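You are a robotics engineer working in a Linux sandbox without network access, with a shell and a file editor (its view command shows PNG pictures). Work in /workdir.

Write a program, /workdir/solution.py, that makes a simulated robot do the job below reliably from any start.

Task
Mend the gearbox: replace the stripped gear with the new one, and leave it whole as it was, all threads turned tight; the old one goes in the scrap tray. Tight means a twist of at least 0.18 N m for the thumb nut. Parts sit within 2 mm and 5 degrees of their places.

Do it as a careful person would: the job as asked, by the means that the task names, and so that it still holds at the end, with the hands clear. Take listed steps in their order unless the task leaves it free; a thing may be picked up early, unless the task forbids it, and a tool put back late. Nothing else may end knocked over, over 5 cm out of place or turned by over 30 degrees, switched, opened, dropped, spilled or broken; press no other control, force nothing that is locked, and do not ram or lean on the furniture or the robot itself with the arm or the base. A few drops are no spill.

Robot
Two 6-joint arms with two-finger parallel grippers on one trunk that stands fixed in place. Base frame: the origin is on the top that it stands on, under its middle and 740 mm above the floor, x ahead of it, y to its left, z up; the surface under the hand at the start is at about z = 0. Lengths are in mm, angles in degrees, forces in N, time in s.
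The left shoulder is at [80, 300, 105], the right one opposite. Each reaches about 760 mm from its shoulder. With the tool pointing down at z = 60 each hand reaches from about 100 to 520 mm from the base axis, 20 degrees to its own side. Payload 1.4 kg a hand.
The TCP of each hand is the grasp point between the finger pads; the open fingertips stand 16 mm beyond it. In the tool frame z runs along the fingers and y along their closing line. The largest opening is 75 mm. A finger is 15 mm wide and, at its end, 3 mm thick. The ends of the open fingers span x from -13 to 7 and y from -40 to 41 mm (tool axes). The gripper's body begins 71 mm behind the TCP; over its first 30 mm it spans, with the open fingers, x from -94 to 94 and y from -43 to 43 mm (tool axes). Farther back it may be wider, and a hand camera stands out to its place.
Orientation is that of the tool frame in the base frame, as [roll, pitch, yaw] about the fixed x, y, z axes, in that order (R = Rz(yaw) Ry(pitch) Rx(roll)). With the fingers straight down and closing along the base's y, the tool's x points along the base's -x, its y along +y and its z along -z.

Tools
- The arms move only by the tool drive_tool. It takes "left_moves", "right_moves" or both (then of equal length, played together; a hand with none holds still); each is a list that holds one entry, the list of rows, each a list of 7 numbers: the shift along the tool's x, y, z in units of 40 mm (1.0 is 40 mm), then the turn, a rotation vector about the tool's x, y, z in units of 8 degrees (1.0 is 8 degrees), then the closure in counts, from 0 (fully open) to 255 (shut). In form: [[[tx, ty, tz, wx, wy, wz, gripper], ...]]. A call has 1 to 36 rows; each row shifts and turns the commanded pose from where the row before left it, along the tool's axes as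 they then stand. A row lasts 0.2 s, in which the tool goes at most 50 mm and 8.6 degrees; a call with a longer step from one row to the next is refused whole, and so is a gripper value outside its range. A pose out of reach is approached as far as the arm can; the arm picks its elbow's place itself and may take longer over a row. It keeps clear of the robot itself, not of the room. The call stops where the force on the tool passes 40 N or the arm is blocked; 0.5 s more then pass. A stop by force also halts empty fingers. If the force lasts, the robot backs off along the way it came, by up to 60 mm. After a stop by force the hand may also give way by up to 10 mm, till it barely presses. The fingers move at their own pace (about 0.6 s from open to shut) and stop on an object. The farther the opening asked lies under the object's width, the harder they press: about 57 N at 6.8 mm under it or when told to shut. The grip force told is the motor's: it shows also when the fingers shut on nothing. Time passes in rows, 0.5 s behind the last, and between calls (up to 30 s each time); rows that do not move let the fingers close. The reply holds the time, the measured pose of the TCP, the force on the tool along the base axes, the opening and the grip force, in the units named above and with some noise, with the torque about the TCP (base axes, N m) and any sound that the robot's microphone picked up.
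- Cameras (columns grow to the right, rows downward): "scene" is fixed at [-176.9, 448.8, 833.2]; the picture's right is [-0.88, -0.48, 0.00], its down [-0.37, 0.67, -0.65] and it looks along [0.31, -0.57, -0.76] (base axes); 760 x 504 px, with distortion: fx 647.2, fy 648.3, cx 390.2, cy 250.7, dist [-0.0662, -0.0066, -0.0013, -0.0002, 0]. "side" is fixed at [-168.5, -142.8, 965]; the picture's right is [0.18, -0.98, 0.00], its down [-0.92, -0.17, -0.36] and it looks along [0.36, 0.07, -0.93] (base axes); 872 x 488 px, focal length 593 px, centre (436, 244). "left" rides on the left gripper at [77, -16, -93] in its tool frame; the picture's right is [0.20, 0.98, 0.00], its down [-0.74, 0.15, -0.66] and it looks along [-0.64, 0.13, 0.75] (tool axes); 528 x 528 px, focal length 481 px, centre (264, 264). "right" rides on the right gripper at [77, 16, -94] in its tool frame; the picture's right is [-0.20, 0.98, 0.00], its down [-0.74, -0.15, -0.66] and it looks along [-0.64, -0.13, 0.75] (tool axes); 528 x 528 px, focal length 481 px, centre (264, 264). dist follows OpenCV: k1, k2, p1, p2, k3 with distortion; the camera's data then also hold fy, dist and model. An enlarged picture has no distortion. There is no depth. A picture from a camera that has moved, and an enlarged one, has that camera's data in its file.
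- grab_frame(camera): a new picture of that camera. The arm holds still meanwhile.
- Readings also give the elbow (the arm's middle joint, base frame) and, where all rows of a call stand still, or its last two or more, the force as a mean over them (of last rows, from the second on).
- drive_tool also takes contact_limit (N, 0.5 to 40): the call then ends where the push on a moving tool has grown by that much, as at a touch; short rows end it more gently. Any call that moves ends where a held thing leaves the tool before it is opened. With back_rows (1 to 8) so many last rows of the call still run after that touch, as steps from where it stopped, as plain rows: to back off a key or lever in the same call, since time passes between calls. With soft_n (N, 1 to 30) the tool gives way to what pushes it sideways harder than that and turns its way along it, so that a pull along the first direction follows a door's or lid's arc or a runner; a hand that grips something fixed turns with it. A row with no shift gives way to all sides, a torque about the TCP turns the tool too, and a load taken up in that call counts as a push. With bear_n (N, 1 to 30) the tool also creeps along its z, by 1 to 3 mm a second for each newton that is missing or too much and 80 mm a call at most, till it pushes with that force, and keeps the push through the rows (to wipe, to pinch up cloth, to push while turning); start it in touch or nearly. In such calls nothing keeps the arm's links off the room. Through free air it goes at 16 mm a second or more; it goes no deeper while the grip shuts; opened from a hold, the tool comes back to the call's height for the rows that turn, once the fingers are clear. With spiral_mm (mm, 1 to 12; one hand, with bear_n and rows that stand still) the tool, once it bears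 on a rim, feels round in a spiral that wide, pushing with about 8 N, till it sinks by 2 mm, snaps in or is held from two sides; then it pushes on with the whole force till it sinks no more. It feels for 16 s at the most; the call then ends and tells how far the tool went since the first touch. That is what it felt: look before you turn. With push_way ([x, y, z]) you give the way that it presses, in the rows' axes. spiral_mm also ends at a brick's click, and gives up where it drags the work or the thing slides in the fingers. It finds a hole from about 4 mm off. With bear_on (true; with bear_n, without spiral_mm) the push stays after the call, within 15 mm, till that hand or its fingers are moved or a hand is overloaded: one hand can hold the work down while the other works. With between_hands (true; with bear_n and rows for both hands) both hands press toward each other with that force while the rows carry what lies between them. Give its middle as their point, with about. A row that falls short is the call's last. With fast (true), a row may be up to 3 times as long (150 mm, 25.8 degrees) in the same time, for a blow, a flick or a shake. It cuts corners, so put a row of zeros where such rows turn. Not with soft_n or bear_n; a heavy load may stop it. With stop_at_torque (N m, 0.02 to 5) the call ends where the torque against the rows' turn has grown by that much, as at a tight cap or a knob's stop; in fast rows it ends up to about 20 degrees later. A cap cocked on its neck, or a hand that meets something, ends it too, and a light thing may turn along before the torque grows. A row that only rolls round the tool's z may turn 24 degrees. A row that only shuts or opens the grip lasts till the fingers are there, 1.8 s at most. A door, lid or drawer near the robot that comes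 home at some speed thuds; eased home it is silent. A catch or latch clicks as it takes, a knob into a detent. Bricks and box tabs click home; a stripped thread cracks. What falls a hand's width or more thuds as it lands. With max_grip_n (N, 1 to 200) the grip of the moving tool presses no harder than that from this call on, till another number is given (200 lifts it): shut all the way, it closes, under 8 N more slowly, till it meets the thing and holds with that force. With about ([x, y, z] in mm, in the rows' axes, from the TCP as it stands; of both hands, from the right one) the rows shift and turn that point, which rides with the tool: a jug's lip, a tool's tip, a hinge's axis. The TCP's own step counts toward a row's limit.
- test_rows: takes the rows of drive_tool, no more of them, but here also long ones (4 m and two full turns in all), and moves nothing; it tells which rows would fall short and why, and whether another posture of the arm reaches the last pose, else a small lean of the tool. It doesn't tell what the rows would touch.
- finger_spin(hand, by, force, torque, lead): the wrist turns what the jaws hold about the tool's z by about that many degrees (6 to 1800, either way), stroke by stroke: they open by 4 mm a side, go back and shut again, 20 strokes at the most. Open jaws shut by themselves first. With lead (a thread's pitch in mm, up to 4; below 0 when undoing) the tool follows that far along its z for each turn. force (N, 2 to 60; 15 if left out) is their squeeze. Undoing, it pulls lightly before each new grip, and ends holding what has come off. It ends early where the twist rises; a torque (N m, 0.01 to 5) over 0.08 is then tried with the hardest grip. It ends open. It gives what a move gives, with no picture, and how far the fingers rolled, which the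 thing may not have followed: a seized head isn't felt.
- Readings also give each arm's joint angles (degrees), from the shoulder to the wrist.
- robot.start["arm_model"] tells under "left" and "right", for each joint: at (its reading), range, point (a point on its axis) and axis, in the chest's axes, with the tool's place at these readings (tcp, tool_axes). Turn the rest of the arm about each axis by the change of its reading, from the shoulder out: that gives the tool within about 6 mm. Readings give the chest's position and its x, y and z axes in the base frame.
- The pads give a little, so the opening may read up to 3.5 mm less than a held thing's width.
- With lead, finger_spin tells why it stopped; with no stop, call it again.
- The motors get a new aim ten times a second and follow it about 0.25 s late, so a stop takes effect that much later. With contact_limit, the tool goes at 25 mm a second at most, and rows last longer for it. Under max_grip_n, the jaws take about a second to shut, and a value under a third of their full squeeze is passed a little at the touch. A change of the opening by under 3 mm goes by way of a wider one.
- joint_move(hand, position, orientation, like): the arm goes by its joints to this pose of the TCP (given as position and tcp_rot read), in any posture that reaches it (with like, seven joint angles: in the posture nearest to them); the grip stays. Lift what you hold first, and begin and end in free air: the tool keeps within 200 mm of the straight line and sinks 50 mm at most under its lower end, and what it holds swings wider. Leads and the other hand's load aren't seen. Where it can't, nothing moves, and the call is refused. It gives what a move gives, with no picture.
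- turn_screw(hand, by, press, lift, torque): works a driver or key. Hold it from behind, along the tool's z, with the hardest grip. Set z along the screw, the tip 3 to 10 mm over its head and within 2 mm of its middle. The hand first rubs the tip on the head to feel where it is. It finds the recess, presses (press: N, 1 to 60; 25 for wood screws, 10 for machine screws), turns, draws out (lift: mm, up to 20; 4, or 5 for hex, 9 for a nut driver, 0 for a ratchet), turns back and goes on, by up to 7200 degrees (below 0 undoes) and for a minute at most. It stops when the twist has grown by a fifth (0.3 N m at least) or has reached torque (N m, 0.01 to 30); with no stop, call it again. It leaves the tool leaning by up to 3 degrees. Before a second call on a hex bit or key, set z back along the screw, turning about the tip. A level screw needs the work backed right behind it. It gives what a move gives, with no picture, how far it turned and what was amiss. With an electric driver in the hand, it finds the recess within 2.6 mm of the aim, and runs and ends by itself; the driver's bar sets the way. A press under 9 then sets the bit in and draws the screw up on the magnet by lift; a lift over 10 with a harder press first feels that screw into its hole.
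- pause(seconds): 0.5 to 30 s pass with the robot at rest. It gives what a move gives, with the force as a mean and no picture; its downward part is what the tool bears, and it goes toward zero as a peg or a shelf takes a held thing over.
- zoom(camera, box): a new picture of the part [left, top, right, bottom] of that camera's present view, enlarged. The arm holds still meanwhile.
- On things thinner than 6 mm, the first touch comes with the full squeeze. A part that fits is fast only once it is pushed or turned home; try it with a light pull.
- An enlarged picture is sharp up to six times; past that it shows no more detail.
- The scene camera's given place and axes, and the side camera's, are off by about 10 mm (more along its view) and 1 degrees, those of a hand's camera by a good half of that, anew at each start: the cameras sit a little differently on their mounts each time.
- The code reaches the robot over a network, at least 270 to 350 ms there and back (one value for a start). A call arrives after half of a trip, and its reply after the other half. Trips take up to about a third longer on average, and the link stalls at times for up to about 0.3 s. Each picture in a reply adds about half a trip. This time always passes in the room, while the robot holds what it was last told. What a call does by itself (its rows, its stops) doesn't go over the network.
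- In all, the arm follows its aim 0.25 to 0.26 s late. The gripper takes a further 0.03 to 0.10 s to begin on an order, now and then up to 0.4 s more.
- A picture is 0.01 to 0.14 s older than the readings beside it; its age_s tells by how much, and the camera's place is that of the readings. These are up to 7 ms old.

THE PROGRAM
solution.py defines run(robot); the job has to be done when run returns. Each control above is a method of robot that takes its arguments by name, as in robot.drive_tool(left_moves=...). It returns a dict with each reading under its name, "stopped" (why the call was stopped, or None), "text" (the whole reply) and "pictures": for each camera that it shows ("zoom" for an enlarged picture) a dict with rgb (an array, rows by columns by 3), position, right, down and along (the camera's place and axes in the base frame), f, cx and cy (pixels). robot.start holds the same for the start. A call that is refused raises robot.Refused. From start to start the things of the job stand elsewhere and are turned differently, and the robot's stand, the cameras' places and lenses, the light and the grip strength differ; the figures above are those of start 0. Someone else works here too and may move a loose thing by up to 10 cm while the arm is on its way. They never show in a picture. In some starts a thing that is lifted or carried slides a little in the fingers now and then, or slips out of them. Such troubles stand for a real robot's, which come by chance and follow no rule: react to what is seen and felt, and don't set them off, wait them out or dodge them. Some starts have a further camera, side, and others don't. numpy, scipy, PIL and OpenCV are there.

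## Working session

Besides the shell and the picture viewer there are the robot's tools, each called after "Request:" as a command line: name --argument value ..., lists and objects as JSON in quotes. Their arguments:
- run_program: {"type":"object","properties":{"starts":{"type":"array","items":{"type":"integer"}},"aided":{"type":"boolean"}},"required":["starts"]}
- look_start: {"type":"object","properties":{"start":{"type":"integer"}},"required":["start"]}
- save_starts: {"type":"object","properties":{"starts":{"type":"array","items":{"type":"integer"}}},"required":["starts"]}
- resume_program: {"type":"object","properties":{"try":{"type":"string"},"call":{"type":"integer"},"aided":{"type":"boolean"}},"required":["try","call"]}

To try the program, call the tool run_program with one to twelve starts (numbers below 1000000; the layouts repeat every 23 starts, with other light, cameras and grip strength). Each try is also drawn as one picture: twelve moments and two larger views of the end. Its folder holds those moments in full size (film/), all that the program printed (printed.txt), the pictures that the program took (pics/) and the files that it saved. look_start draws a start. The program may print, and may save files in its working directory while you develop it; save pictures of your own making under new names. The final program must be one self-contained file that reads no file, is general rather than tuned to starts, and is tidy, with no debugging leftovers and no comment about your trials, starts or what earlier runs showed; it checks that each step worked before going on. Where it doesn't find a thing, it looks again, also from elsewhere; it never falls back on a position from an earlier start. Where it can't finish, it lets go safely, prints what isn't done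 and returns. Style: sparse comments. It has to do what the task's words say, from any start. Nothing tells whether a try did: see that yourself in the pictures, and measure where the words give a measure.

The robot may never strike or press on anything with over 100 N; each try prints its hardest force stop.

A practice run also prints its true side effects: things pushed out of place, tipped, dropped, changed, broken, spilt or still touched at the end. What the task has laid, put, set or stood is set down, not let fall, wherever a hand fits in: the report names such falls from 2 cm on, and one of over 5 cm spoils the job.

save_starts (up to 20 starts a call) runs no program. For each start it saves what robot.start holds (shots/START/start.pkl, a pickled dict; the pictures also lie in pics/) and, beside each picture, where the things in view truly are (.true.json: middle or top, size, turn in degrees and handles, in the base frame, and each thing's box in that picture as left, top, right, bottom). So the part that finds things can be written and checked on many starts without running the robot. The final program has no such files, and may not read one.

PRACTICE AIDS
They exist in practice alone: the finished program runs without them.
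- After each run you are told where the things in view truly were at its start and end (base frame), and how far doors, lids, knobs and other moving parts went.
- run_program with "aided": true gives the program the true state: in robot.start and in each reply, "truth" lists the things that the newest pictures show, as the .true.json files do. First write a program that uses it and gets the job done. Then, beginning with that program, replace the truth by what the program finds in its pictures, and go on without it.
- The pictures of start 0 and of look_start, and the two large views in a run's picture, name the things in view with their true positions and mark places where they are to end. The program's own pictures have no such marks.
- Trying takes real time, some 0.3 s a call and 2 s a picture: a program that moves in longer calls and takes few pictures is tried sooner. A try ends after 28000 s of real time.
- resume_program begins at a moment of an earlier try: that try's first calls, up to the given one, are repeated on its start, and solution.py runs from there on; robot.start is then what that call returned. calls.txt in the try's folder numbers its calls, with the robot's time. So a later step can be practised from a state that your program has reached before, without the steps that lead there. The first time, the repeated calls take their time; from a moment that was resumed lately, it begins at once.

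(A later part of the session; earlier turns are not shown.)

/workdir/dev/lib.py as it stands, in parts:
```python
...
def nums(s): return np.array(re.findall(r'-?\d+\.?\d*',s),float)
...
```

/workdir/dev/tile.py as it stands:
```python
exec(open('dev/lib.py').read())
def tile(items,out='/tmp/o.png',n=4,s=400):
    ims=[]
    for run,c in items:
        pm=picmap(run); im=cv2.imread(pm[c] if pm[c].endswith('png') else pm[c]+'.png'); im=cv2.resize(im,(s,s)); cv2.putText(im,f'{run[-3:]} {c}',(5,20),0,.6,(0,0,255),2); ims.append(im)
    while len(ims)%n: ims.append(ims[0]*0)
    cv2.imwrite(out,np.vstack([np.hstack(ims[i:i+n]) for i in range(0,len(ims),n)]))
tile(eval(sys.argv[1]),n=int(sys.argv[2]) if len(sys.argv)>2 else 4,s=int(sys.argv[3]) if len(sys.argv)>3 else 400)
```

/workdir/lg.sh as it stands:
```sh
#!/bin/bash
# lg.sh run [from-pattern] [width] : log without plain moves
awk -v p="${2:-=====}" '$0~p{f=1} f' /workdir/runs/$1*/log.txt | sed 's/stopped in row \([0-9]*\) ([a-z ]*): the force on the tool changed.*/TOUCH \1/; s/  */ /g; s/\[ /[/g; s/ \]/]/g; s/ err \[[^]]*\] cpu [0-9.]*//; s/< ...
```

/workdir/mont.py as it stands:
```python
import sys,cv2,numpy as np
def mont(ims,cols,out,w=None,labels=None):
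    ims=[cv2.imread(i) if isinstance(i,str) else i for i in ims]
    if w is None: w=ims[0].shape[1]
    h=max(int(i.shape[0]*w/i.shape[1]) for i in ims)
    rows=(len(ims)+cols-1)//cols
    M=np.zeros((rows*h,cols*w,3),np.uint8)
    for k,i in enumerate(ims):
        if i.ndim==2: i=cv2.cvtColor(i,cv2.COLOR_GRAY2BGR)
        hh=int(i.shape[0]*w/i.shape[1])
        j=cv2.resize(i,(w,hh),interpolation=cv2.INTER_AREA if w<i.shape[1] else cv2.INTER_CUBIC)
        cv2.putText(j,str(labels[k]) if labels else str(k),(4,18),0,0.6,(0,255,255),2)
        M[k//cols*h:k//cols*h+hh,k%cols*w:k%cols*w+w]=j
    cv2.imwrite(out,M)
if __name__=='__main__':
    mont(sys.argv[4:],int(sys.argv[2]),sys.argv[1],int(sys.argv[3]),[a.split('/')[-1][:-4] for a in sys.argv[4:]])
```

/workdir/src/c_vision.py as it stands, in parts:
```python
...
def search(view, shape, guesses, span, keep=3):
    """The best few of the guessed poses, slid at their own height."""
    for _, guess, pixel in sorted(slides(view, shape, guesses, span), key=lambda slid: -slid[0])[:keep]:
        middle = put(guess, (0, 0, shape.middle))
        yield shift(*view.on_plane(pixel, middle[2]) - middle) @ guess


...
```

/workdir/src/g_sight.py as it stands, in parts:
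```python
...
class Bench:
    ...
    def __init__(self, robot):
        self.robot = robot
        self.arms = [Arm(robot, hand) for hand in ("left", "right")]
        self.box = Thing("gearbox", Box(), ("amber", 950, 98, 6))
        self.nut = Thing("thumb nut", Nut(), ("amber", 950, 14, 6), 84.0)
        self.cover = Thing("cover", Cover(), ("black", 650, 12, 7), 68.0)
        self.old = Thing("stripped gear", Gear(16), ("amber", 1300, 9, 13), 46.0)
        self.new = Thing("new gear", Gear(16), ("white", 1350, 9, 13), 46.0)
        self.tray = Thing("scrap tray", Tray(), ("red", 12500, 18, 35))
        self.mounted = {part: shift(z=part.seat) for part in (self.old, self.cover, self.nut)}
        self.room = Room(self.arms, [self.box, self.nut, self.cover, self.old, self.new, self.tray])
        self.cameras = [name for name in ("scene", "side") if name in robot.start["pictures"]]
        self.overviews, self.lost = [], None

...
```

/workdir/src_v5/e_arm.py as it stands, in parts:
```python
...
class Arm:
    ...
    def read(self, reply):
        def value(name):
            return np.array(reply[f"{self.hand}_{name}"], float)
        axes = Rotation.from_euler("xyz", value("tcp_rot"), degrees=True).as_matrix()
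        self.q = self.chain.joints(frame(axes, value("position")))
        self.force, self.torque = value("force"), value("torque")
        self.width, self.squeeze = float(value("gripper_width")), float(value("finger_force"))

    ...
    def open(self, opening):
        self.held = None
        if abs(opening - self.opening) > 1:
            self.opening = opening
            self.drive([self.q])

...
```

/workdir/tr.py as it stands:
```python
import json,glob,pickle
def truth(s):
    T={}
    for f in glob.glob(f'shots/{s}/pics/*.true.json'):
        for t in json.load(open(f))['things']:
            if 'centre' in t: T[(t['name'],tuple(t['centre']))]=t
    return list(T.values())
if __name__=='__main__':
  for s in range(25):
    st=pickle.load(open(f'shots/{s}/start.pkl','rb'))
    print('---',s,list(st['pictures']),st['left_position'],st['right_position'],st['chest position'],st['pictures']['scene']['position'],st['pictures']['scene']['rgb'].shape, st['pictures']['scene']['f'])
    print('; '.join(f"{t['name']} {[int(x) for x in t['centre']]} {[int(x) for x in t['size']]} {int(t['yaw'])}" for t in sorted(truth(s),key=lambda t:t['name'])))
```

```bash
cd /workdir && python3 dev/tile.py "[('038_start513',326),('038_start513',331),('038_start513',333),('038_start513',343),('038_start513',356),('038_start513',312)]" 3 400; ./lg.sh 038_start513 "^.(356) " 170 | grep -v " no: \|route z\|ranked\|settled" | head -50; cat dev/lost.py
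```

```text
[356 542] look r thumb nut [217.1 -166.1 18.7 0.3 0.2 91.5 179.6] 0.61
[357 553] r settle<pick_up 2 p [224.9 -166.4 23.5] F [-0.5 -0.4 1.1] Tz 0.02 w 52.2 0.1
[358 554] r settle<pick_up 1 p [225. -167.2 21.] F [0.5 -0.7 6.1] Tz 0.1 w 52.2 0.1
[359 555] r shut<pick_up<fetch<fit_nut 2 p [224.8 -166.1 21.3] F [0. -1.5 3.9] Tz 0.06 w 30.2 58.7
[360 556] r pick_up<fetch<fit_nut 2 p [223.1 -178.2 40.3] F [0.5 1. -1.] Tz -0.06 w 30.2 57.8
[361 556] grip thumb nut [7. -0.4 -4.6 -36.3 0.4 109. 140.7]
[361 556] spots (0.9, 220.0, -460.0) (0.9, 230.0, -470.0) (1.0, 220.0, -480.0)
[361 556] spots (0.6, 110.0, 30.0) (0.6, 210.0, 10.0) (0.9, 220.0, -210.0)
[364 563] r travel<approach<go 20 p [219.6 -207.1 62.7] F [-0.3 -0.6 0.] Tz 0.05 w 29.9 58.4
[365 564] r set_down<lay_aside<fetch 2 p [220.9 -207.8 44.8] F [-0.4 -0.5 -0.4] Tz -0.02 w 29.9 58.7
[366 567] r feel<set_down<lay_aside 13 contact_limit=4.0 p [219. -206.3 20.6] F [-0.9 -0.7 -1.2] Tz 0.0 w 29.9 58.0 TOUCH 11
[367 569] r open<set_down<lay_aside<fetch 1 p [219.4 -205.9 20.8] F [-1.2 0.3 -0.5] Tz 0.0 w 47.9 0.0
[368 570] r rise<set_down<lay_aside 3 p [218.2 -206. 56.] F [-0.1 0.5 -1.6] Tz -0.01 w 47.9 0.0
[369 570] look r thumb nut [215.9 -215.4 15.3 -18.1 54.4 37.9 90.8] 0.75
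[370 572] r open<pick_up<fetch<fit_nut 1 p [218.2 -206. 56.5] F [1. 0. -0.3] Tz 0.02 w 52.1 0.1
[373 575] r travel<approach<go 5 p [216.6 -214.1 59.6] F [0.8 -0.5 0.1] Tz 0.04 w 52.1 0.2
[374 575] look r thumb nut [218.3 -215.4 15. -18.3 54.3 38. 89.7] 0.72
[375 577] r settle<pick_up 2 p [221. -208.5 39.6] F [0. -2. 0.8] Tz -0.02 w 52.1 0.0
[376 578] r settle<pick_up 1 p [218.6 -207.8 39.] F [1.3 0.4 -0.3] Tz 0.02 w 52.1 0.0
[377 578] look r thumb nut [218.2 -214.7 15.1 -18.2 54.3 38. 89.8] 0.74
[378 580] r settle<pick_up 1 p [217.4 -203.6 25.] F [0.3 -0.5 0.1] Tz 0.0 w 52.1 0.0
[379 582] r shut<pick_up<fetch<fit_nut 2 p [217.4 -202.6 25.2] F [0.4 -0.1 0.7] Tz -0.01 w 31.2 57.9
[380 583] r pick_up<fetch<fit_nut 2 p [219.4 -209.5 45.2] F [0.7 0.3 -0.4] Tz -0.04 w 31.2 58.1
[381 583] grip thumb nut [13.3 -0.2 -9. -57. 0.3 109.8 95.8]
[381 583] spots (0.8, 230.0, -430.0) (0.8, 230.0, -430.0) (0.8, 230.0, -430.0)
[381 583] spots (0.6, 110.0, 30.0) (0.6, 210.0, 10.0) (0.9, 220.0, -210.0)
[384 586] r travel<approach<go 4 p [219.3 -206.2 69.1] F [-1.2 0.8 -1.7] Tz -0.01 w 31.2 57.9
[385 588] r set_down<lay_aside<fetch 2 p [217.2 -205. 50.7] F [0.2 0.2 0.6] Tz 0.02 w 31.2 57.7
[386 591] r feel<set_down<lay_aside 13 contact_limit=4.0 p [218.4 -204.9 20.7] F [0.2 -0.7 0.1] Tz 0.01 w 31.2 58.3 TOUCH 13
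[387 592] r open<set_down<lay_aside<fetch 1 p [218.5 -205. 20.7] F [-0.4 -0.1 0.2] Tz 0.03 w 47.8 0.0
[388 594] r rise<set_down<lay_aside 3 p [219.2 -205. 54.5] F [0.1 -0.3 -0.5] Tz 0.0 w 47.8 0.2
[389 594] not there thumb nut [225.8 -228. 1.8 -17.1 45.3 40.4 57.7] 0.48
[389 594] look r thumb nut [222.9 -218.9 -2.1 -1. 3.1 39.8] 0.75
[390 596] r open<pick_up<fetch<fit_nut 1 p [219.4 -205.1 55.] F [-0.2 -0.3 -1.6] Tz 0.02 w 51.9 0.0
[393 600] r travel<approach<go 6 p [226.2 -222.4 53.9] F [0.5 0. 0.9] Tz 0.02 w 51.9 0.1
[394 600] look r thumb nut [225.1 -218.3 -1.2 0.2 0.4 39.8] 0.82
[395 602] r settle<pick_up 2 p [228.1 -219.9 34.5] F [-0.4 -0.6 0.6] Tz 0.01 w 51.9 0.1
[396 602] look r thumb nut [224.7 -218.1 -1.5 0.6 0.2 39.8] 0.79
[397 604] r settle<pick_up 2 p [229.5 -217. 19.2] F [-0.3 0.3 0.7] Tz 0.02 w 51.9 0.1
[398 605] r settle<pick_up 1 p [228.2 -217.4 18.1] F [-0.1 -0.2 -0.2] Tz 0.0 w 51.9 0.1
[399 607] r shut<pick_up<fetch<fit_nut 2 p [228.1 -217.4 18.1] F [-0.3 0.4 0.8] Tz -0.02 w 30.1 58.3
[400 608] r pick_up<fetch<fit_nut 2 p [228.7 -220.3 38.4] F [-0.2 0. -1.8] Tz 0.03 w 30.1 57.9
[401 608] grip thumb nut [-0.9 -0.4 -19.5 0.3 1.2 120.2]
[404 614] r travel<approach<go 17 p [209.6 -94.2 129.4] F [-1.1 -0.7 -1.] Tz 0.0 w 30.1 58.0
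[405 614] grip thumb nut [-1. -0.2 -19.4 0.4 0.6 120.2]
[405 614] look r gearbox [203.8 -96.8 0.1 0.2 0.1 -20.6] 0.85 sits [1.4 -3. 109.9 0.4 -0.6 -169.4]
[406 619] r settle<line_up 13 p [206.4 -83.4 114.7] F [-0.4 0.6 -1.2] Tz -0.04 w 30.1 58.1
[407 620] r settle<line_up 1 p [207. -84.3 114.6] F [0.1 -0.3 0.5] Tz -0.02 w 30.1 58.0
[408 621] r settle<line_up 1 p [206.6 -85.3 115.7] F [-0.4 -0.2 -1.] Tz 0.03 w 30.1 57.7
[409 621] grip thumb nut [-0.9 -0.3 -19.5 0.2 0.8 120.2]
exec(open('dev/lib.py').read())
ims=[]
for run,st,name,lo,hi in eval(sys.argv[1]):
    j=state(run,st);pm=picmap(run);t=getattr(j,name);t.fallen=True;j.mounted.pop(t,None)
    W={};w={'l':75,'r':75}
    for l in open(f'runs/{run}/log.txt'):
        m=re.match(r'\[(\d+) \d+\] +([lr]) .* w ([\d.]+) ',l)
        if m: w[m[2]]=float(m[3])
        m=re.match(r'\[(\d+) ',l)
        if m: W[int(m[1])]=dict(w)
    for c in pm:
        h='left' if 'left' in pm[c] else 'right' if 'right' in pm[c] else None
        if not h or not lo<=c<=hi: continue
        arm=j.arms[h=='right'];v=armview(arm,pm[c],W.get(c,w)[h[0]]);t.pose=None
        v.blockers.append((j.box.shape,j.box.pose));t0=time.time()
        p=j.best_sighting(v,t)
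        if p is None: print(run[-3:],c,'none',end='; ');continue
        s=snap(v,t.shape,p,p,(.3,)*6,(3,))[1]
        print('\n',run[-3:],c,h[0],put(p,(0,0,10)).round(),'tilt',round(tilt_of(p)),round(s,2),round(time.time()-t0),'s',end=' ')
        im=cv2.resize(over(v,[(t.shape,p)],crop=40),(250,250));cv2.putText(im,f'{run[-3:]} {c} {s:.2f}',(5,20),0,.6,(0,0,255),2);ims.append(im)
ims=ims[:18]
while len(ims)%6: ims.append(ims[0]*0)
cv2.imwrite('/tmp/o.png',np.vstack([np.hstack(ims[i:i+6]) for i in range(0,len(ims),6)]))
```

View /tmp/o.png

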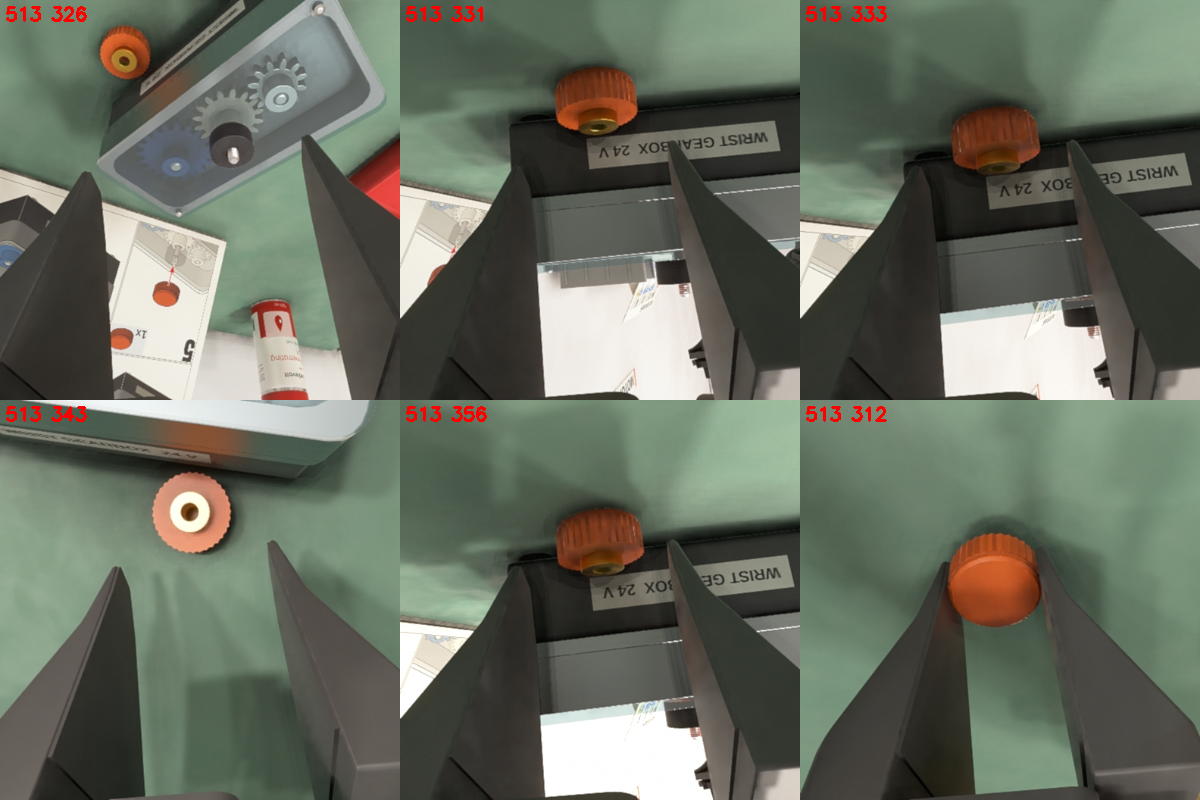

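```bash
cd /workdir && sed -i 's/Thing("thumb nut", Nut(), ("amber", 950, 14, 6), 84.0)/Thing("thumb nut", Nut(), ("amber", 950, 14, 11), 84.0)/' src/g_sight.py && grep -n '"thumb nut"' src/g_sight.py; cat dev/lib.py; ./lg.sh 037_start489 "===== fit_nut" 190 | grep -v "route z\|settled" | awk '/ no: /{n++; if(n>3) next} {print}' | sed -n '12,42p'
```

```text
29:        self.nut = Thing("thumb nut", Nut(), ("amber", 950, 14, 11), 84.0)
import glob,sys,json,pickle,time,os
sys.path.insert(0,'/workdir')
for _f in sorted(glob.glob('/workdir/src/[a-y]_*.py')): exec(compile(open(_f).read(),_f,'exec'))
from mont import mont
from tr import truth
np.set_printoptions(precision=2,suppress=True,linewidth=200)
def loadpic(f):
    p={k:np.array(v) if isinstance(v,list) else v for k,v in json.load(open(f[:-4]+'.json')).items()};p['rgb']=cv2.imread(f)[...,::-1].copy();return p
def start(s): return pickle.load(open(f'/workdir/shots/{s}/start.pkl','rb'))
def tool(r,h): return frame(Rotation.from_euler('xyz',r[h+'_tcp_rot'],degrees=True).as_matrix(),r[h+'_position'])
def MOUNT(h):
    s=1 if h=='right' else -1
    return camera_pose(dict(position=[77.45,16*s,-92.9],right=[-.2028*s,.9792,0],down=[-.7385,-.1529*s,-.6567],along=[-.643,-.1332*s,.7542]))
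def over(view,items,k=2,crop=None):
    im=cv2.resize(view.rgb[...,::-1],None,fx=k,fy=k,interpolation=cv2.INTER_CUBIC);U=[]
    for shape,pose in items:
        e=visible_edges(view,shape,pose)
        for u in (view.project(put(pose,e[:,:3]))+.5)*k-.5:
            U.append(u);cv2.circle(im,(int(round(u[0]*8)),int(round(u[1]*8))),7,(255,0,255),-1,cv2.LINE_AA,3)
    if crop and U:
        U=np.array(U);c=(U.min(0)+U.max(0))/2;r=int((U.max(0)-U.min(0)).max()+2*crop);im=cv2.getRectSubPix(im,(r,r),tuple(c))
    return im
def bundle(views,poses,priors,slack,make,g,gs,iters=(4,3,3,3,3,3)):
    "joint fit of geometry g and poses; make(g,i) gives the shape"
    g=np.array(g,float);g0=g.copy();n=len(g)
    for reach in iters:
        H=np.diag(1/np.square(gs*np.ones(n)));b=-H@(g-g0);keep=[];sc=[]
        for i,v in enumerate(views):
            sh=make(g,i);eye=put(inv(poses[i]),v.pose[:3,3]);E=sh.edges(eye);ok=v.sees(put(poses[i],E[:,:3]),[(sh,poses[i])]);E=E[ok]
            px,nr=drawn(v,E,poses[i]);off,sure=edge_peaks(v,px,nr,reach,sh.faint)
            w=sure*np.exp(-.5*(off/(reach*.35))**2);w/=w.sum(1,keepdims=True)+.15;W=w.sum(1);r=w@off;sc.append(W.mean())
            Jp=np.array([((v.project(put(poses[i]@untwist(e),E[:,:3]))-px)*nr).sum(1) for e in 1e-3*np.eye(6)]).T*1e3
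            Jg=np.array([((v.project(put(poses[i],make(g+e,i).edges(eye)[ok,:3]))-px)*nr).sum(1) for e in 1e-6*np.eye(n)]).T*1e6
            S=np.diag(1/np.square(slack,dtype=float));A=(Jp.T*W)@Jp+S;B=(Jp.T*W)@Jg;a=Jp.T@r-S@twist(inv(priors[i])@poses[i])
            H+=(Jg.T*W)@Jg-B.T@inv(A)@B;b+=Jg.T@r-B.T@inv(A)@a;keep.append((A,B,a))
        dg=inv(H)@b;g+=dg
        for i,(A,B,a) in enumerate(keep): poses[i]=poses[i]@untwist(inv(A)@(a-B@dg))
    return g,np.sqrt(np.diag(inv(H))),np.array(sc)
class _U(pickle.Unpickler):
    def persistent_load(s, n): return globals()[n]
def state(run,name):
    j=_U(open(f'/workdir/runs/{run}/state_{name}.pkl','rb')).load()[0]
    for k, v in Room(j.arms, j.room.things).__dict__.items(): j.room.__dict__.setdefault(k, v)
    for t in j.room.things: t.__dict__.setdefault('fallen',False)
    return j
def mapim(job,marks=(),k=4):
    r=job.room;r.to_clutter(np.zeros((1,3)));H=(r.field<0).sum(2)*10;im=cv2.applyColorMap(np.clip(H*255/300,0,255).astype(np.uint8),cv2.COLORMAP_JET);im[H==0]=(90,90,90);im[r.heights==0]=(60,90,60)
    im=cv2.resize(im[::-1,::-1],None,fx=k,fy=k,interpolation=cv2.INTER_NEAREST)
    px=lambda p:(int((r.CELLS[1]-.5-(p[1]-r.CORNER[1])/10)*k),int((r.CELLS[0]-.5-(p[0]-r.CORNER[0])/10)*k))
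    for a in job.arms: cv2.circle(im,px(a.chain.foot),4,(255,255,255),-1);cv2.circle(im,px(a.chain.foot),39*k,(200,200,200),1)
    for pose,(a,b,_),c in [(t.pose,t.shape.blocks[0],(255,255,255)) for t in r.things if t.pose is not None]+[(p,s,(255,0,255)) for p,s in marks]:
        cv2.polylines(im,[np.array([px(p) for p in put(pose,[(a,b,0),(a,-b,0),(-a,-b,0),(-a,b,0)])])],True,c,1)
    return im
def picmap(run):
    calls=[int(l.split()[0]) for l in open(f'/workdir/runs/{run}/calls.txt') if 'grab' in l]
    F=sorted((f for f in glob.glob(f'/workdir/runs/{run}/pics/*.png') if '/000_' not in f),key=lambda f:int(os.path.basename(f).split('_')[0]))
    return dict(zip(calls[-len(F):],F))
def armview(arm,f,width):
    p=loadpic(f);arm.q=arm.chain.joints(camera_pose(p)@inv(arm.given_mount))
    return View(p,arm.pose@arm.mount,[(Fingers(width),arm.pose)])
def nums(s): return np.array(re.findall(r'-?\d+\.?\d*',s),float)
def six(p): return np.r_[p[:3,3],np.degrees(p[:2,2]),yaw_of(p)]
[323 482] grip thumb nut [0.4 -0.1 -21.6 -0.8 -0.2 -40.]
[323 482] ranked r 42 [1.2 1.2 1.4 1.5] [51. 0. 104. 75. 89. 21.] cpu 0.3
[325 482] FORCED thumb nut fit_nut 20 27 [125.2 -41. 68.8]
[326 490] r travel<approach<go 22 p [144.8 -216.9 97.5] F [0.2 0. -1.1] Tz 0.03 w 33.0 0.0
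[327 492] r drive<travel<approach 0 seconds=0.7 p [144.9 -216.8 97.5] F [-0.9 -0.3 0.1] Tz -0.01 w 33.0 0.0
[327 492] TROUBLE Slipped the thumb nut slipped out of the fingers drive<follow<travel<approach<go
[328 493] r open<gaze<find<trace 1 p [144.6 -216.6 97.3] F [0.2 -0.1 -0.7] Tz -0.02 w 75.0 0.0
[328 493] ranked r 397 [1.1 1.3 1.3 1.3] [44. -24. 128. 79. 88. 3.] cpu 0.3
[331 496] r travel<approach<go 4 p [134.5 -220.4 109.5] F [1.2 -0.1 0.6] Tz 0.04 w 75.0 0.2
[332 496] not there thumb nut [137.8 -207.3 -0.3 0.8 2. -26.3] 0.27
[332 496] not there thumb nut [166.2 -221. 18.9 -5.8 16.6 -0.7] 0.56
[332 496] look r thumb nut [166.3 -221.2 18. 37.3 43.5 -26.3 89.6] 0.8
[332 496] FORCED landed thumb nut [113. -21. 18.] tilt 90 False
[333 507] r open<pick_up<fetch<fit_nut 1 p [134.4 -221.3 109.4] F [-1.1 0.1 0.1] Tz -0.01 w 52.1 0.1
[333 507] ranked r 78 [32.9 36.2 36.4 36.7] [1. -5. 132. 68. 55. -50.] cpu 0.2
[333 507] TROUBLE OutOfReach the right hand finds no way there approach<go<pick_up<fetch<fit_nut<attempt
[334 508] l open<pick_up<fetch<fit_nut 1 p [216. 433.6 176.3] F [0.2 0.5 -0.1] Tz -0.03 w 51.9 0.0
[334 508] ranked r 1 [0.2] [-40. -15. 105. 78. 90. -0.] cpu 0.0
[337 512] r travel<approach<park 11 p [215.6 -431.6 175.5] F [0.3 -0.1 0.4] Tz -0.02 w 52.1 0.1
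[337 512] ranked l 39 [45.5 47.2 48. 49.5] [77. 53. 40. 71. 77. -53.] cpu 0.1
[337 512] TROUBLE OutOfReach the left hand finds no way there approach<go<pick_up<fetch<fit_nut<attempt
[337 512] TROUBLE OutOfReach no hand gets to the thumb nut fetch<fit_nut<attempt
[338 514] r open<gaze<find<trace 1 p [216. -431.8 175.4] F [-0.4 -0.1 -0.3] Tz 0.0 w 74.8 0.0
[338 514] ranked r 438 [0.9 1. 1. 1.] [48. -22. 127. 78. 91. -32.] cpu 0.3
[341 519] r travel<approach<go 16 p [164.3 -224.1 109.3] F [0.6 0.9 0.4] Tz 0.01 w 74.8 0.2
[342 519] not there thumb nut [175.2 -216.4 33.3 -12.5 -4.3 64.2 166.6] 0.5
[342 519] not there thumb nut [175.4 -216.1 32.7 -12.7 -4. 35. 166.5] 0.5
[342 519] look r thumb nut [167.7 -222.4 18.8 37.7 43.1 -26.3 89.2] 0.78
[342 519] FORCED landed thumb nut [114. -20. 18.] tilt 89 False
[343 530] r open<pick_up<fetch<fit_nut 1 p [163.9 -224.1 109.3] F [0.2 -0.3 0.2] Tz -0.03 w 51.8 0.1
[343 530] ranked r 80 [31.7 32.5 32.6 33.1] [0. -5. 132. 68. 55. -50.] cpu 0.2
```

```bash
cd /workdir && sed -i "s/for t in j.room.things: t.__dict__.setdefault('fallen',False)/for t in j.room.things: t.__dict__.setdefault('fallen',False);t.__dict__.setdefault('seen_by',None)\n    j.nut.patch=('amber',950,14,11)/" dev/lib.py; for r in 485 496; do ./lg.sh 037_start$r "===== scrap" 150 | grep -v "route z\|settled\| no: \|ranked" | awk '/FORCED/{f=1} f' | head -28; echo; done
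```

```text
[165 247] FORCED stripped gear scrap_old_gear 1 10 [-31.1 -32.8 113.]
[166 251] r travel<approach<go 3 p [245.2 -105.1 133.6] F [-0.6 -0.8 -0.7] Tz 0.01 w 19.5 0.1
[167 252] r drive<travel<approach 0 seconds=0.7 p [245.2 -104.9 133.6] F [-0.6 0.4 -0.7] Tz -0.04 w 19.5 0.0
[167 252] TROUBLE Slipped the stripped gear slipped out of the fingers drive<follow<travel<approach<go
[168 254] r open<gaze<find<trace 1 p [245.2 -105.5 133.4] F [1.2 0.3 -0.6] Tz -0.04 w 74.9 0.1
[171 256] r travel<approach<go 3 p [178.6 -118.4 135.] F [-0.4 0.5 0.9] Tz -0.01 w 74.9 0.1
[172 256] not there stripped gear [276.7 -116.9 -3.1 -0.8 0. -94.7] 0.18
[172 256] not there stripped gear [409.9 -97.4 110. -14.6 -4.3 178.] 0.42
[172 256] not there stripped gear [400.8 -98.2 112.3 -12.9 -4.8 -159.1] 0.41
[172 256] not there stripped gear [409.7 25.7 65.1 -0.6 -25.5 -157.7 26.5] 0.35
[172 256] not there stripped gear [416.5 -96.9 117. -42.5 5.1 -14.5 131.6] 0.34
[172 256] not there stripped gear [336.9 -19.1 105.1 -12. -12.1 -138.4] 0.31
[172 256] not there stripped gear [331.7 -21.1 112.9 -35.8 -22.1 154.4 47.2] 0.28
[172 256] not there stripped gear [461.3 -5.3 122. -46.6 -31.7 166.1 79.5] 0.23
[172 256] not there stripped gear [462.3 -2.7 121.7 -41.8 -38.1 173. 80.5] 0.22
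[172 256] look r stripped gear NOT SEEN 0.22
[175 264] r travel<approach<go 3 p [236.7 -189. 157.9] F [-0.1 -0.8 0.] Tz -0.04 w 74.9 0.1
[176 264] not there stripped gear [274.4 -101. 13.6 -4.2 2.2 -85.] 0.21
[176 264] not there stripped gear [539.7 -249.5 -3.1 -4.2 4.5 9.3] 0.28
[176 264] not real stripped gear [406. -130.6 145.6 -26.3 14. -81.2 148.7] 0.69 0.28
[176 264] not there stripped gear [383. -138.6 140.2 -52.6 -9.5 -1.4 111.] 0.33
[176 264] not there stripped gear [372.9 -36.1 102.2 -0.3 -20. -124.4] 0.31
[176 264] not there stripped gear [375.8 -33.3 100.8 -1.2 -21.5 -146.8] 0.31
[176 264] not there stripped gear [411. -122.3 136.7 -48.9 -25.6 27.3 105.6] 0.29
[176 264] not there stripped gear [449. -25.9 129.7 -46.6 -31.7 32.3 79.6] 0.28
[176 264] not there stripped gear [449.2 -25.8 129.7 -46.6 -31.7 167.2 79.7] 0.28
[176 264] not there stripped gear [455.6 -25.1 125.3 -49.5 -23.2 166.7 72.7] 0.27
[176 264] not there stripped gear [371.5 -40.8 113.1 -32.8 -34.7 55.1 56.5] 0.27

[190 285] FORCED stripped gear scrap_old_gear 3 7 [-95.2 17.8 94.9]
[191 288] r travel<approach<go 5 p [185.1 -7.7 104.3] F [-0.7 -1. 0.1] Tz 0.0 w 19.3 0.0
[192 290] r drive<travel<approach 0 seconds=0.7 p [185.5 -7. 104.1] F [-0.6 -0.5 -0.2] Tz 0.02 w 19.3 0.0
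[192 290] TROUBLE Slipped the stripped gear slipped out of the fingers drive<follow<travel<approach<go
[193 291] r open<gaze<find<trace 1 p [185.5 -7.4 103.5] F [0.4 0. 0.5] Tz -0.02 w 74.7 0.2
[196 295] r travel<approach<go 6 p [121.1 -26.4 142.6] F [1.2 1.1 1.] Tz -0.02 w 74.7 0.0
[197 295] not there stripped gear [203.1 -23.8 4.6 2.6 0. -78.4] 0.21
[197 295] not there stripped gear [258.5 -53.9 104.4 -51.6 -1.5 140.9 64.3] 0.26
[197 295] not there stripped gear [262.7 -47.5 111.3 -50.2 4.5 126.7 61.6] 0.23
[197 295] look r stripped gear NOT SEEN 0.23
[200 300] r travel<approach<go 4 p [176. -147.8 164.7] F [0.9 0.3 -0.3] Tz 0.01 w 74.7 0.0
[201 300] not there stripped gear [193.7 -9.5 -8. 0.8 0.2 -68.4] 0.19
[201 300] look r stripped gear [206.2 -57.3 67.8 -7.6 -56.5 -86.7 95.6] 0.6
[201 300] FORCED landed stripped gear [-60. 17. 68.] tilt 96 False
[202 307] l open<pick_up<fetch<put_in_tray 1 p [215.2 431.1 177.6] F [-0.4 -0.4 -0.5] Tz 0.03 w 38.1 0.1
[205 310] r travel<approach<park 10 p [219.5 -433.4 176.3] F [-1.4 -0.3 -0.6] Tz 0.01 w 74.7 0.1
[205 310] TROUBLE OutOfReach the left hand finds no way there approach<go<pick_up<fetch<put_in_tray<scrap_old_gear
[206 312] r open<pick_up<fetch<put_in_tray 1 p [218.9 -433. 176.4] F [0.2 -0.1 1.] Tz -0.02 w 37.7 0.2
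[206 312] TROUBLE OutOfReach the right hand finds no way there approach<go<pick_up<fetch<put_in_tray<scrap_old_gear
[206 312] TROUBLE OutOfReach no hand gets to the stripped gear fetch<put_in_tray<scrap_old_gear<attempt
[206 312] TROUBLE OutOfReach the right hand finds no way there approach<go<pick_up<fetch<put_in_tray<scrap_old_gear
[206 312] TROUBLE OutOfReach the left hand finds no way there approach<go<pick_up<fetch<put_in_tray<scrap_old_gear
[206 312] TROUBLE OutOfReach no hand gets to the stripped gear fetch<put_in_tray<scrap_old_gear<attempt
[206 312] TROUBLE OutOfReach the stripped gear did not get into the tray scrap_old_gear<attempt
[207 313] r open<gaze<find<trace 1 p [219. -433.5 176.3] F [-0.1 -0.1 0.] Tz 0.0 w 75.1 0.0
[210 317] r travel<approach<go 13 p [179. -92.6 165.6] F [-0.7 -0.6 -0.4] Tz -0.01 w 75.1 0.1
[211 317] not there stripped gear [206.8 -63.1 64.7 -21.5 -41.1 79.6 54.] 0.39
[211 317] not there stripped gear [203.8 -65.9 64.5 -15.7 -37.3 54.1 44.9] 0.38
```

```bash
cd /workdir && python3 dev/tile.py "[('037_start485',172),('037_start485',176),('037_start485',180),('037_start485',184),('037_start496',197),('037_start496',201),('037_start496',211),('037_start485',188)]" 4 330
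```

```text
(no output)
```

View /tmp/o.png

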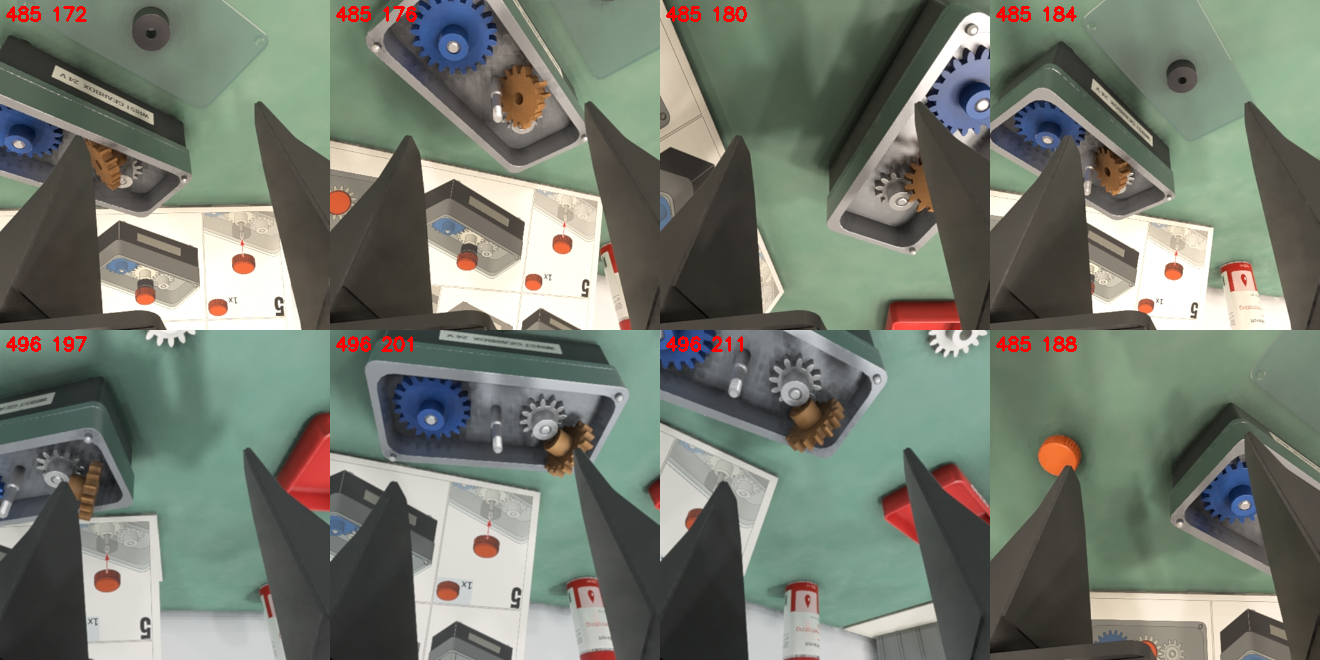

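```bash
cd /workdir && cat > /tmp/st.py <<'EOF'
import glob,re,numpy as np
n=0
for f in sorted(glob.glob('runs/*/log.txt')):
    L=open(f).read().split('\n')
    if any('FORCED' in l for l in L) or not any('===== survey' in l for l in L): continue
    if not any('===== fit_new' in l for l in L): continue
    n+=1;box=None
    for i,l in enumerate(L):
        m=re.search(r'look . gearbox \[([^\]]*)\]',l)
        if m: box=np.array(m[1].split(),float)
        m=re.search(r'Slipped the (.*) slipped out',l)
        if m:
            p=next(re.search(r' p \[([^\]]*)\]',k) for k in L[i::-1] if ' p [' in k)
            p=np.array(p[1].split(),float)
            s=next((re.search(r'\[([^\]]*)\]',k.split('look')[1])[1] for k in L[i:] if re.search('look . '+m[1]+r' \[',k)),'0 0 0')
            s=np.array(s.split(),float)
            a=np.radians(box[5]);R=np.array([[np.cos(a),np.sin(a)],[-np.sin(a),np.cos(a)]])
            print(f[5:-8],m[1],'tcp in box',(R@(p[:2]-box[:2])).round(),p[2].round(),'landed',(R@(s[:2]-box[:2])).round(),s[2].round(),s[6:] )
print(n)
EOF
python3 /tmp/st.py
```

```text
015_start1 cover tcp in box [156. -21.] 178.0 landed [-160. -317.] 0.0 []
018_start1 cover tcp in box [-236.   46.] 43.0 landed [-238.   45.] 0.0 []
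018_start4 thumb nut tcp in box [-12. -11.] 101.0 landed [135. 237.] 0.0 []
025_start0 cover tcp in box [250. 175.] 175.0 landed [363. 203.] -1.0 []
025_start0 thumb nut tcp in box [253. 172.] 175.0 landed [393. 326.] -7.0 []
026_start14 new gear tcp in box [  19. -114.] 76.0 landed [  96. -147.] 1.0 []
026_start17 thumb nut tcp in box [10.  5.] 107.0 landed [-137. -207.] 0.0 []
026_start5 thumb nut tcp in box [32. 10.] 133.0 landed [120.   9.] -0.0 []
026_start8 thumb nut tcp in box [-31.  -1.] 109.0 landed [-148.   16.] 0.0 []
027_start6 new gear tcp in box [  28. -166.] 49.0 landed [  33. -163.] 1.0 []
027_start7 new gear tcp in box [ 18. -58.] 100.0 landed [ 64. -87.] -0.0 []
027_start7 cover tcp in box [ 179. -306.] 42.0 landed [ 171. -306.] 0.0 []
028_start230 thumb nut tcp in box [197.  78.] 106.0 landed [145.  83.] -2.0 []
028_start236 cover tcp in box [215.  23.] 119.0 landed [242.  24.] 1.0 []
028_start236 cover tcp in box [211.  14.] 150.0 landed [238.  31.] 1.0 []
028_start236 thumb nut tcp in box [112. -26.] 116.0 landed [184. -20.] 1.0 []
028_start238 cover tcp in box [ 250. -372.] 72.0 landed [ 238. -361.] 3.0 []
028_start251 cover tcp in box [ 270. -240.] 40.0 landed [ 276. -242.] -1.0 []
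029_start311 thumb nut tcp in box [183. 218.] 73.0 landed [108. 199.] -4.0 []
030_start338 new gear tcp in box [152.  32.] 87.0 landed [173.  71.] 3.0 []
030_start338 thumb nut tcp in box [448.  77.] 177.0 landed [-155.   21.] 1.0 []
030_start339 new gear tcp in box [ 275. -470.] 179.0 landed [  22. -166.] 4.0 []
038_start511 stripped gear tcp in box [-217.  -98.] 66.0 landed [-167.  -97.] 0.0 []
038_start513 thumb nut tcp in box [ 176. -303.] 76.0 landed [ 104. -241.] -0.0 []
038_start513 cover tcp in box [ 181. -359.] 71.0 landed [ 175. -356.] -2.0 []
038_start513 new gear tcp in box [  7. -60.] 109.0 landed [   5. -112.] 2.0 []
038_start513 thumb nut tcp in box [ 11. -16.] 124.0 landed [ 38. -59.] 20.0 [177.7]
83
```

```bash
cd /workdir && cat tr.py | head -20; cat > /tmp/lay.py <<'EOF'
exec(open('dev/lib.py').read())
for s in range(23):
    t=truth(s)
    runs=[d for d in sorted(glob.glob('runs/0[23]*')) if int(d.split('start')[1])%23==s and os.path.exists(d+'/state_end.pkl') and 'FORCED' not in open(d+'/log.txt').read() and '===== survey' in open(d+'/log.txt').read()]
    L=open(runs[-1]+'/log.txt').read().split('===== ')
    out=[]
    for seg in L[2:8]:
        c=[nums(m)[0] for m in re.findall(r'ranked . \d+ \[([^\]]+)\]',seg)]
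        out.append(f"{max(c):.0f}/{seg.count(' no: ')}")
    g=lambda n:np.array(t[n]['middle'] if isinstance(t[n],dict) else t[n][0])[:2].round().astype(int).tolist()
    print(s,g('wrist gearbox'),round(t['wrist gearbox']['turn'] if isinstance(t['wrist gearbox'],dict) else t['wrist gearbox'][1]),g('new gear'),g('scrap tray'),g('leaflet'),*out)
EOF
python3 /tmp/lay.py
```

```text
import json,glob,pickle
def truth(s):
    T={}
    for f in glob.glob(f'shots/{s}/pics/*.true.json'):
        for t in json.load(open(f))['things']:
            if 'centre' in t: T[(t['name'],tuple(t['centre']))]=t
    return list(T.values())
if __name__=='__main__':
  for s in range(25):
    st=pickle.load(open(f'shots/{s}/start.pkl','rb'))
    print('---',s,list(st['pictures']),st['left_position'],st['right_position'],st['chest position'],st['pictures']['scene']['position'],st['pictures']['scene']['rgb'].shape, st['pictures']['scene']['f'])
    print('; '.join(f"{t['name']} {[int(x) for x in t['centre']]} {[int(x) for x in t['size']]} {int(t['yaw'])}" for t in sorted(truth(s),key=lambda t:t['name'])))Traceback (most recent call last):
  File "/tmp/lay.py", line 11, in <module>
    print(s,g('wrist gearbox'),round(t['wrist gearbox']['turn'] if isinstance(t['wrist gearbox'],dict) else t['wrist gearbox'][1]),g('new gear'),g('scrap tray'),g('leaflet'),*out)
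            ~^^^^^^^^^^^^^^^^^
  File "/tmp/lay.py", line 10, in <lambda>
    g=lambda n:np.array(t[n]['middle'] if isinstance(t[n],dict) else t[n][0])[:2].round().astype(int).tolist()
                                                     ~^^^
TypeError: list indices must be integers or slices, not str
```

```bash
cd /workdir && sed -i "s/    t=truth(s)/    t={x['name']:(x['centre'],x['yaw']) for x in truth(s)}/" /tmp/lay.py && python3 /tmp/lay.py; ls dev *.py
```

```text
0 [114, -74] -97 [249, -51] [210, 180] [425, -148] 2/0 3/0 3/0 1/0 1/0 0/0
1 [311, -164] -91 [133, -152] [210, 180] [478, -80] 4/0 1/0 2/0 1/0 1/0 4/0
2 [269, -161] -116 [21, -167] [210, 180] [520, -112] 0/0 1/0 2/0 2/0 0/0 0/0
3 [157, 97] -60 [82, -162] [210, 380] [414, 38] 1/0 2/0 2/0 3/0 0/0 0/0
4 [265, -46] -71 [180, -217] [210, 180] [500, -134] 0/0 2/0 1/0 1/0 3/0 0/0
5 [297, -442] -92 [78, -109] [206, -81] [456, -255] 4/0 1/0 1/0 1/0 1/0 4/0
6 [193, -111] -90 [32, -151] [210, 180] [406, -81] 1/0 1/0 7/0 6/0 0/0 1/0
7 [206, -102] -20 [229, -250] [210, 130] [476, -196] 1/0 1/0 21/0 19/0 1/0 13/1
8 [152, -78] -26 [201, -399] [210, 180] [471, -85] 1/0 1/0 1/0 1/0 0/0 0/0
9 [171, -123] -101 [288, -278] [210, 130] [520, -168] 1/0 1/0 13/0 1/0 0/0 0/0
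10 [153, -51] -82 [299, -227] [210, 180] [469, -149] 1/0 1/0 3/0 2/0 0/0 0/0
11 [153, 149] -108 [107, -70] [210, 380] [455, 81] 1/0 2/0 2/0 10/0 0/0 0/0
12 [142, -23] -122 [3, -175] [210, 180] [495, -205] 1/0 1/0 7/0 7/1 0/0 1/0
13 [209, -120] -70 [98, -18] [210, 180] [445, -194] 2/0 2/0 5/0 5/0 0/0 1/0
14 [191, 55] -72 [66, -134] [210, 380] [435, 81] 1/0 3/0 2/0 4/0 0/0 0/0
15 [134, 120] -9 [155, -113] [210, 380] [405, 98] 1/0 2/0 2/0 12/0 0/0 0/0
16 [152, 20] -90 [220, -157] [210, 380] [430, 132] 2/0 3/0 2/0 7/4 0/0 1/0
17 [213, 117] -31 [58, -83] [210, 380] [475, 11] 1/0 1/0 2/0 1/1 0/0 0/0
18 [239, -34] -150 [25, -89] [210, 180] [504, -137] 0/0 1/0 2/0 1/0 0/0 0/0
19 [174, 165] -87 [79, -65] [210, 380] [446, 65] 1/0 2/0 2/0 7/0 0/0 0/0
20 [188, 3] -136 [110, -163] [210, 380] [440, 67] 1/0 1/0 3/0 1/0 0/0 0/0
21 [88, -137] -27 [234, -27] [210, 180] [432, -52] 1/0 1/0 7/0 6/0 0/0 0/0
22 [144, -101] -119 [-24, -279] [160, 130] [438, -215] 1/0 1/0 21/0 15/7 0/0 0/0
mont.py
solution.py
tr.py

dev:
debug.py
e1.py
e2.py
e3.py
ed.py
fit0.py
kin0.py
lib.py
lost.py
m1.py
m10.py
m11.py
m12.py
m13.py
m2.py
m20.py
m21.py
m3.py
m4.py
m5.py
m6.py
m7.py
m8.py
m9.py
nuteval.py
nutset.pkl
nutset.py
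sc.py
sc2.py
sc3.py
sightset.py
slips.py
tile.py
x1.py
x2.py
x3.py
x4.py
x5.py
```

```bash
cd /workdir && for r in 038_start513 038_start515 038_start517 038_start512 030_start344 030_start337; do echo == $r; ./lg.sh $r "=====" 150 | grep -v "route z\|settled\| no: " | grep -B1 -A2 "ranked . [0-9]* \[\([1-9][0-9]\|[6-9]\)\." | head -22; done
```

```text
== 038_start513
[157 256] r open<lift_off<scrap_old_gear<attempt 1 p [214.8 -430.6 176.5] F [0.4 0.1 1.3] Tz 0.03 w 32.3 0.1
[157 256] ranked l 1 [20.7] [-40. -15. 105. 78. 90. 0.] cpu 0.1
[160 261] l travel<approach<park 7 p [247.5 353.1 170.9] F [-0.2 -0.6 -1.2] Tz 0.03 w 74.9 0.1
[161 265] l travel<approach<park 11 contact_limit=12 p [213.6 430.3 177.4] F [0.4 0.6 0.8] Tz 0.01 w 74.9 0.0
--
[211 335] r open<gaze<find<fetch 1 p [215.6 -431.4 175.9] F [0.5 0.1 -0.6] Tz 0.01 w 74.6 0.2
[211 335] ranked l 1 [19.3] [-40. -15. 105. 78. 90. -0.] cpu 0.1
[214 340] l travel<approach<park 9 p [264.5 362.7 146.5] F [-0.4 -0.1 0.2] Tz 0.01 w 33.9 0.0
[215 344] l travel<approach<park 12 contact_limit=12 p [215.5 430.9 176.8] F [0.6 0. 0.] Tz 0.03 w 33.9 0.1
--
[327 488] r open<pick_up<fetch<fit_nut 1 p [172.5 -139.8 164.8] F [-0.2 1. 0.1] Tz 0.03 w 51.9 0.0
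[327 488] ranked r 92 [7.5 8.7 9.2 9.3] [20. -38. 150. 40. 59. -56.] cpu 0.2
[330 492] r travel<approach<go 7 p [222.2 -182. 53.3] F [0.7 0.1 -0.4] Tz -0.07 w 51.9 0.0
[331 492] look r thumb nut [216.7 -166.6 19. -0.1 -0.3 174.1 179.7] 0.79
--
[339 511] r open<pick_up<fetch<fit_nut 1 p [165.7 -202.8 145.3] F [0.4 -0.2 1.3] Tz 0.02 w 52.1 0.1
[339 511] ranked r 92 [8.1 8.1 8.8 9.4] [-7. -21. 152. 50. 59. 80.] cpu 0.2
[342 517] r travel<approach<go 18 p [214.4 -195.2 44.3] F [0.4 -0.2 0.] Tz 0.0 w 52.1 0.0
[343 517] not there thumb nut [214.9 -167.2 17.6 -0.2 -0.3 143.6 179.6] 0.85
--
[349 535] r open<pick_up<fetch<fit_nut 1 p [168.6 -203. 146.] F [0.5 0.3 -0.1] Tz 0.03 w 52.2 0.0
[349 535] ranked r 92 [8.4 9.2 9.8 10.4] [19. -37. 150. 41. 58. -56.] cpu 0.2
== 038_start515
[149 246] r open<lift_off<scrap_old_gear<attempt 1 p [212.9 -434.2 176.] F [0.2 0.2 0.1] Tz 0.0 w 32.7 0.1
[149 246] ranked l 1 [12.9] [-40. -15. 105. 78. 90. 0.] cpu 0.1
[152 250] l travel<approach<park 9 p [241.2 380. 173.7] F [-0.6 0.6 -0.8] Tz 0.0 w 74.9 0.1
[153 254] l travel<approach<park 8 contact_limit=12 p [215.6 430.4 175.2] F [-0.3 0.6 0.5] Tz 0.0 w 74.9 0.0
== 038_start517
[187 285] l open<pick_up<fetch<fit 1 p [216.6 431.4 176.4] F [-0.3 0. -1.] Tz 0.0 w 38.0 0.0
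[187 285] ranked r 1 [10.2] [-40. -15. 105. 78. 90. -0.] cpu 0.1
[190 292] r travel<approach<park 12 p [246.8 -385.4 174.] F [1.6 0.2 1.4] Tz 0.0 w 75.1 0.1
[191 295] r travel<approach<park 7 contact_limit=12 p [215.4 -431. 175.7] F [0.1 -1.2 -0.4] Tz -0.01 w 75.1 0.0
== 038_start512
[157 256] r open<lift_off<scrap_old_gear<attempt 1 p [217.3 -431.5 177.4] F [1.1 0.1 -0.3] Tz 0.0 w 32.0 0.1
[157 256] ranked l 1 [7.1] [-40. -15. 105. 78. 90. 0.] cpu 0.1
[160 261] l travel<approach<park 10 p [224.8 402.8 173.7] F [0.6 -0.5 -0.3] Tz -0.01 w 75.1 0.0
[161 263] l travel<approach<park 4 contact_limit=12 p [217.1 432.3 178.4] F [-0.2 -0.5 -0.4] Tz 0.0 w 75.1 0.2
--
[215 339] r open<gaze<find<fetch 1 p [215.6 -433.6 178.4] F [-0.9 -0.7 0.1] Tz -0.01 w 74.4 0.0
[215 339] ranked l 1 [6.] [-40. -15. 105. 78. 90. 0.] cpu 0.1
[218 345] l travel<approach<park 15 p [233.2 410. 165.6] F [0.5 0.5 -1.6] Tz 0.02 w 34.4 0.0
[219 347] l travel<approach<park 4 contact_limit=12 p [215.7 429.1 175.3] F [-1.1 -1. 0.1] Tz -0.04 w 34.4 0.1
== 030_start344
[152 262] r open<lift_off<scrap_old_gear<attempt 1 p [215.8 -431.5 175.6] F [0.2 0.4 0.1] Tz 0.01 w 32.6 0.1
[152 262] ranked l 1 [20.8] [-40. -15. 105. 78. 90. 0.] cpu 0.1
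[155 267] l travel<approach<park 11 p [235.7 377.7 170.1] F [1.1 -0.4 0.3] Tz -0.02 w 75.2 0.0
[156 270] l travel<approach<park 8 contact_limit=12 p [217.6 430.6 176.7] F [-0.1 -0.3 -1.] Tz 0.03 w 75.2 0.0
--
[188 314] r open<pick_up<fetch<fit 1 p [-72.1 -311.4 118.3] F [0. -0.4 1.] Tz 0.0 w 37.4 0.2
[188 314] ranked r 279 [14.8 14.9 15.8 15.9] [160. 9. 126. 78. 89. -2.] cpu 0.5
[197 319] r travel<approach<go 3 p [-27.3 -263.5 64.6] F [-0.3 0.6 -1.2] Tz -0.01 w 37.4 0.0
[198 319] look r new gear [-15.8 -277. 2.6 0.3 -0.3 16.9] 0.93
== 030_start337
[192 312] l open<pick_up<fetch<fit 1 p [216.6 430.2 175.9] F [-0.3 -0.1 0.] Tz 0.01 w 37.6 0.0
[192 312] ranked r 1 [12.2] [-40. -15. 105. 78. 90. 0.] cpu 0.1
[195 318] r travel<approach<park 10 p [244.5 -383. 171.8] F [-0.3 -0.2 -2.2] Tz -0.04 w 75.0 0.1
[196 321] r travel<approach<park 8 contact_limit=12 p [215. -429.5 175.6] F [-0.5 0.2 -0.9] Tz -0.05 w 75.0 0.1
```

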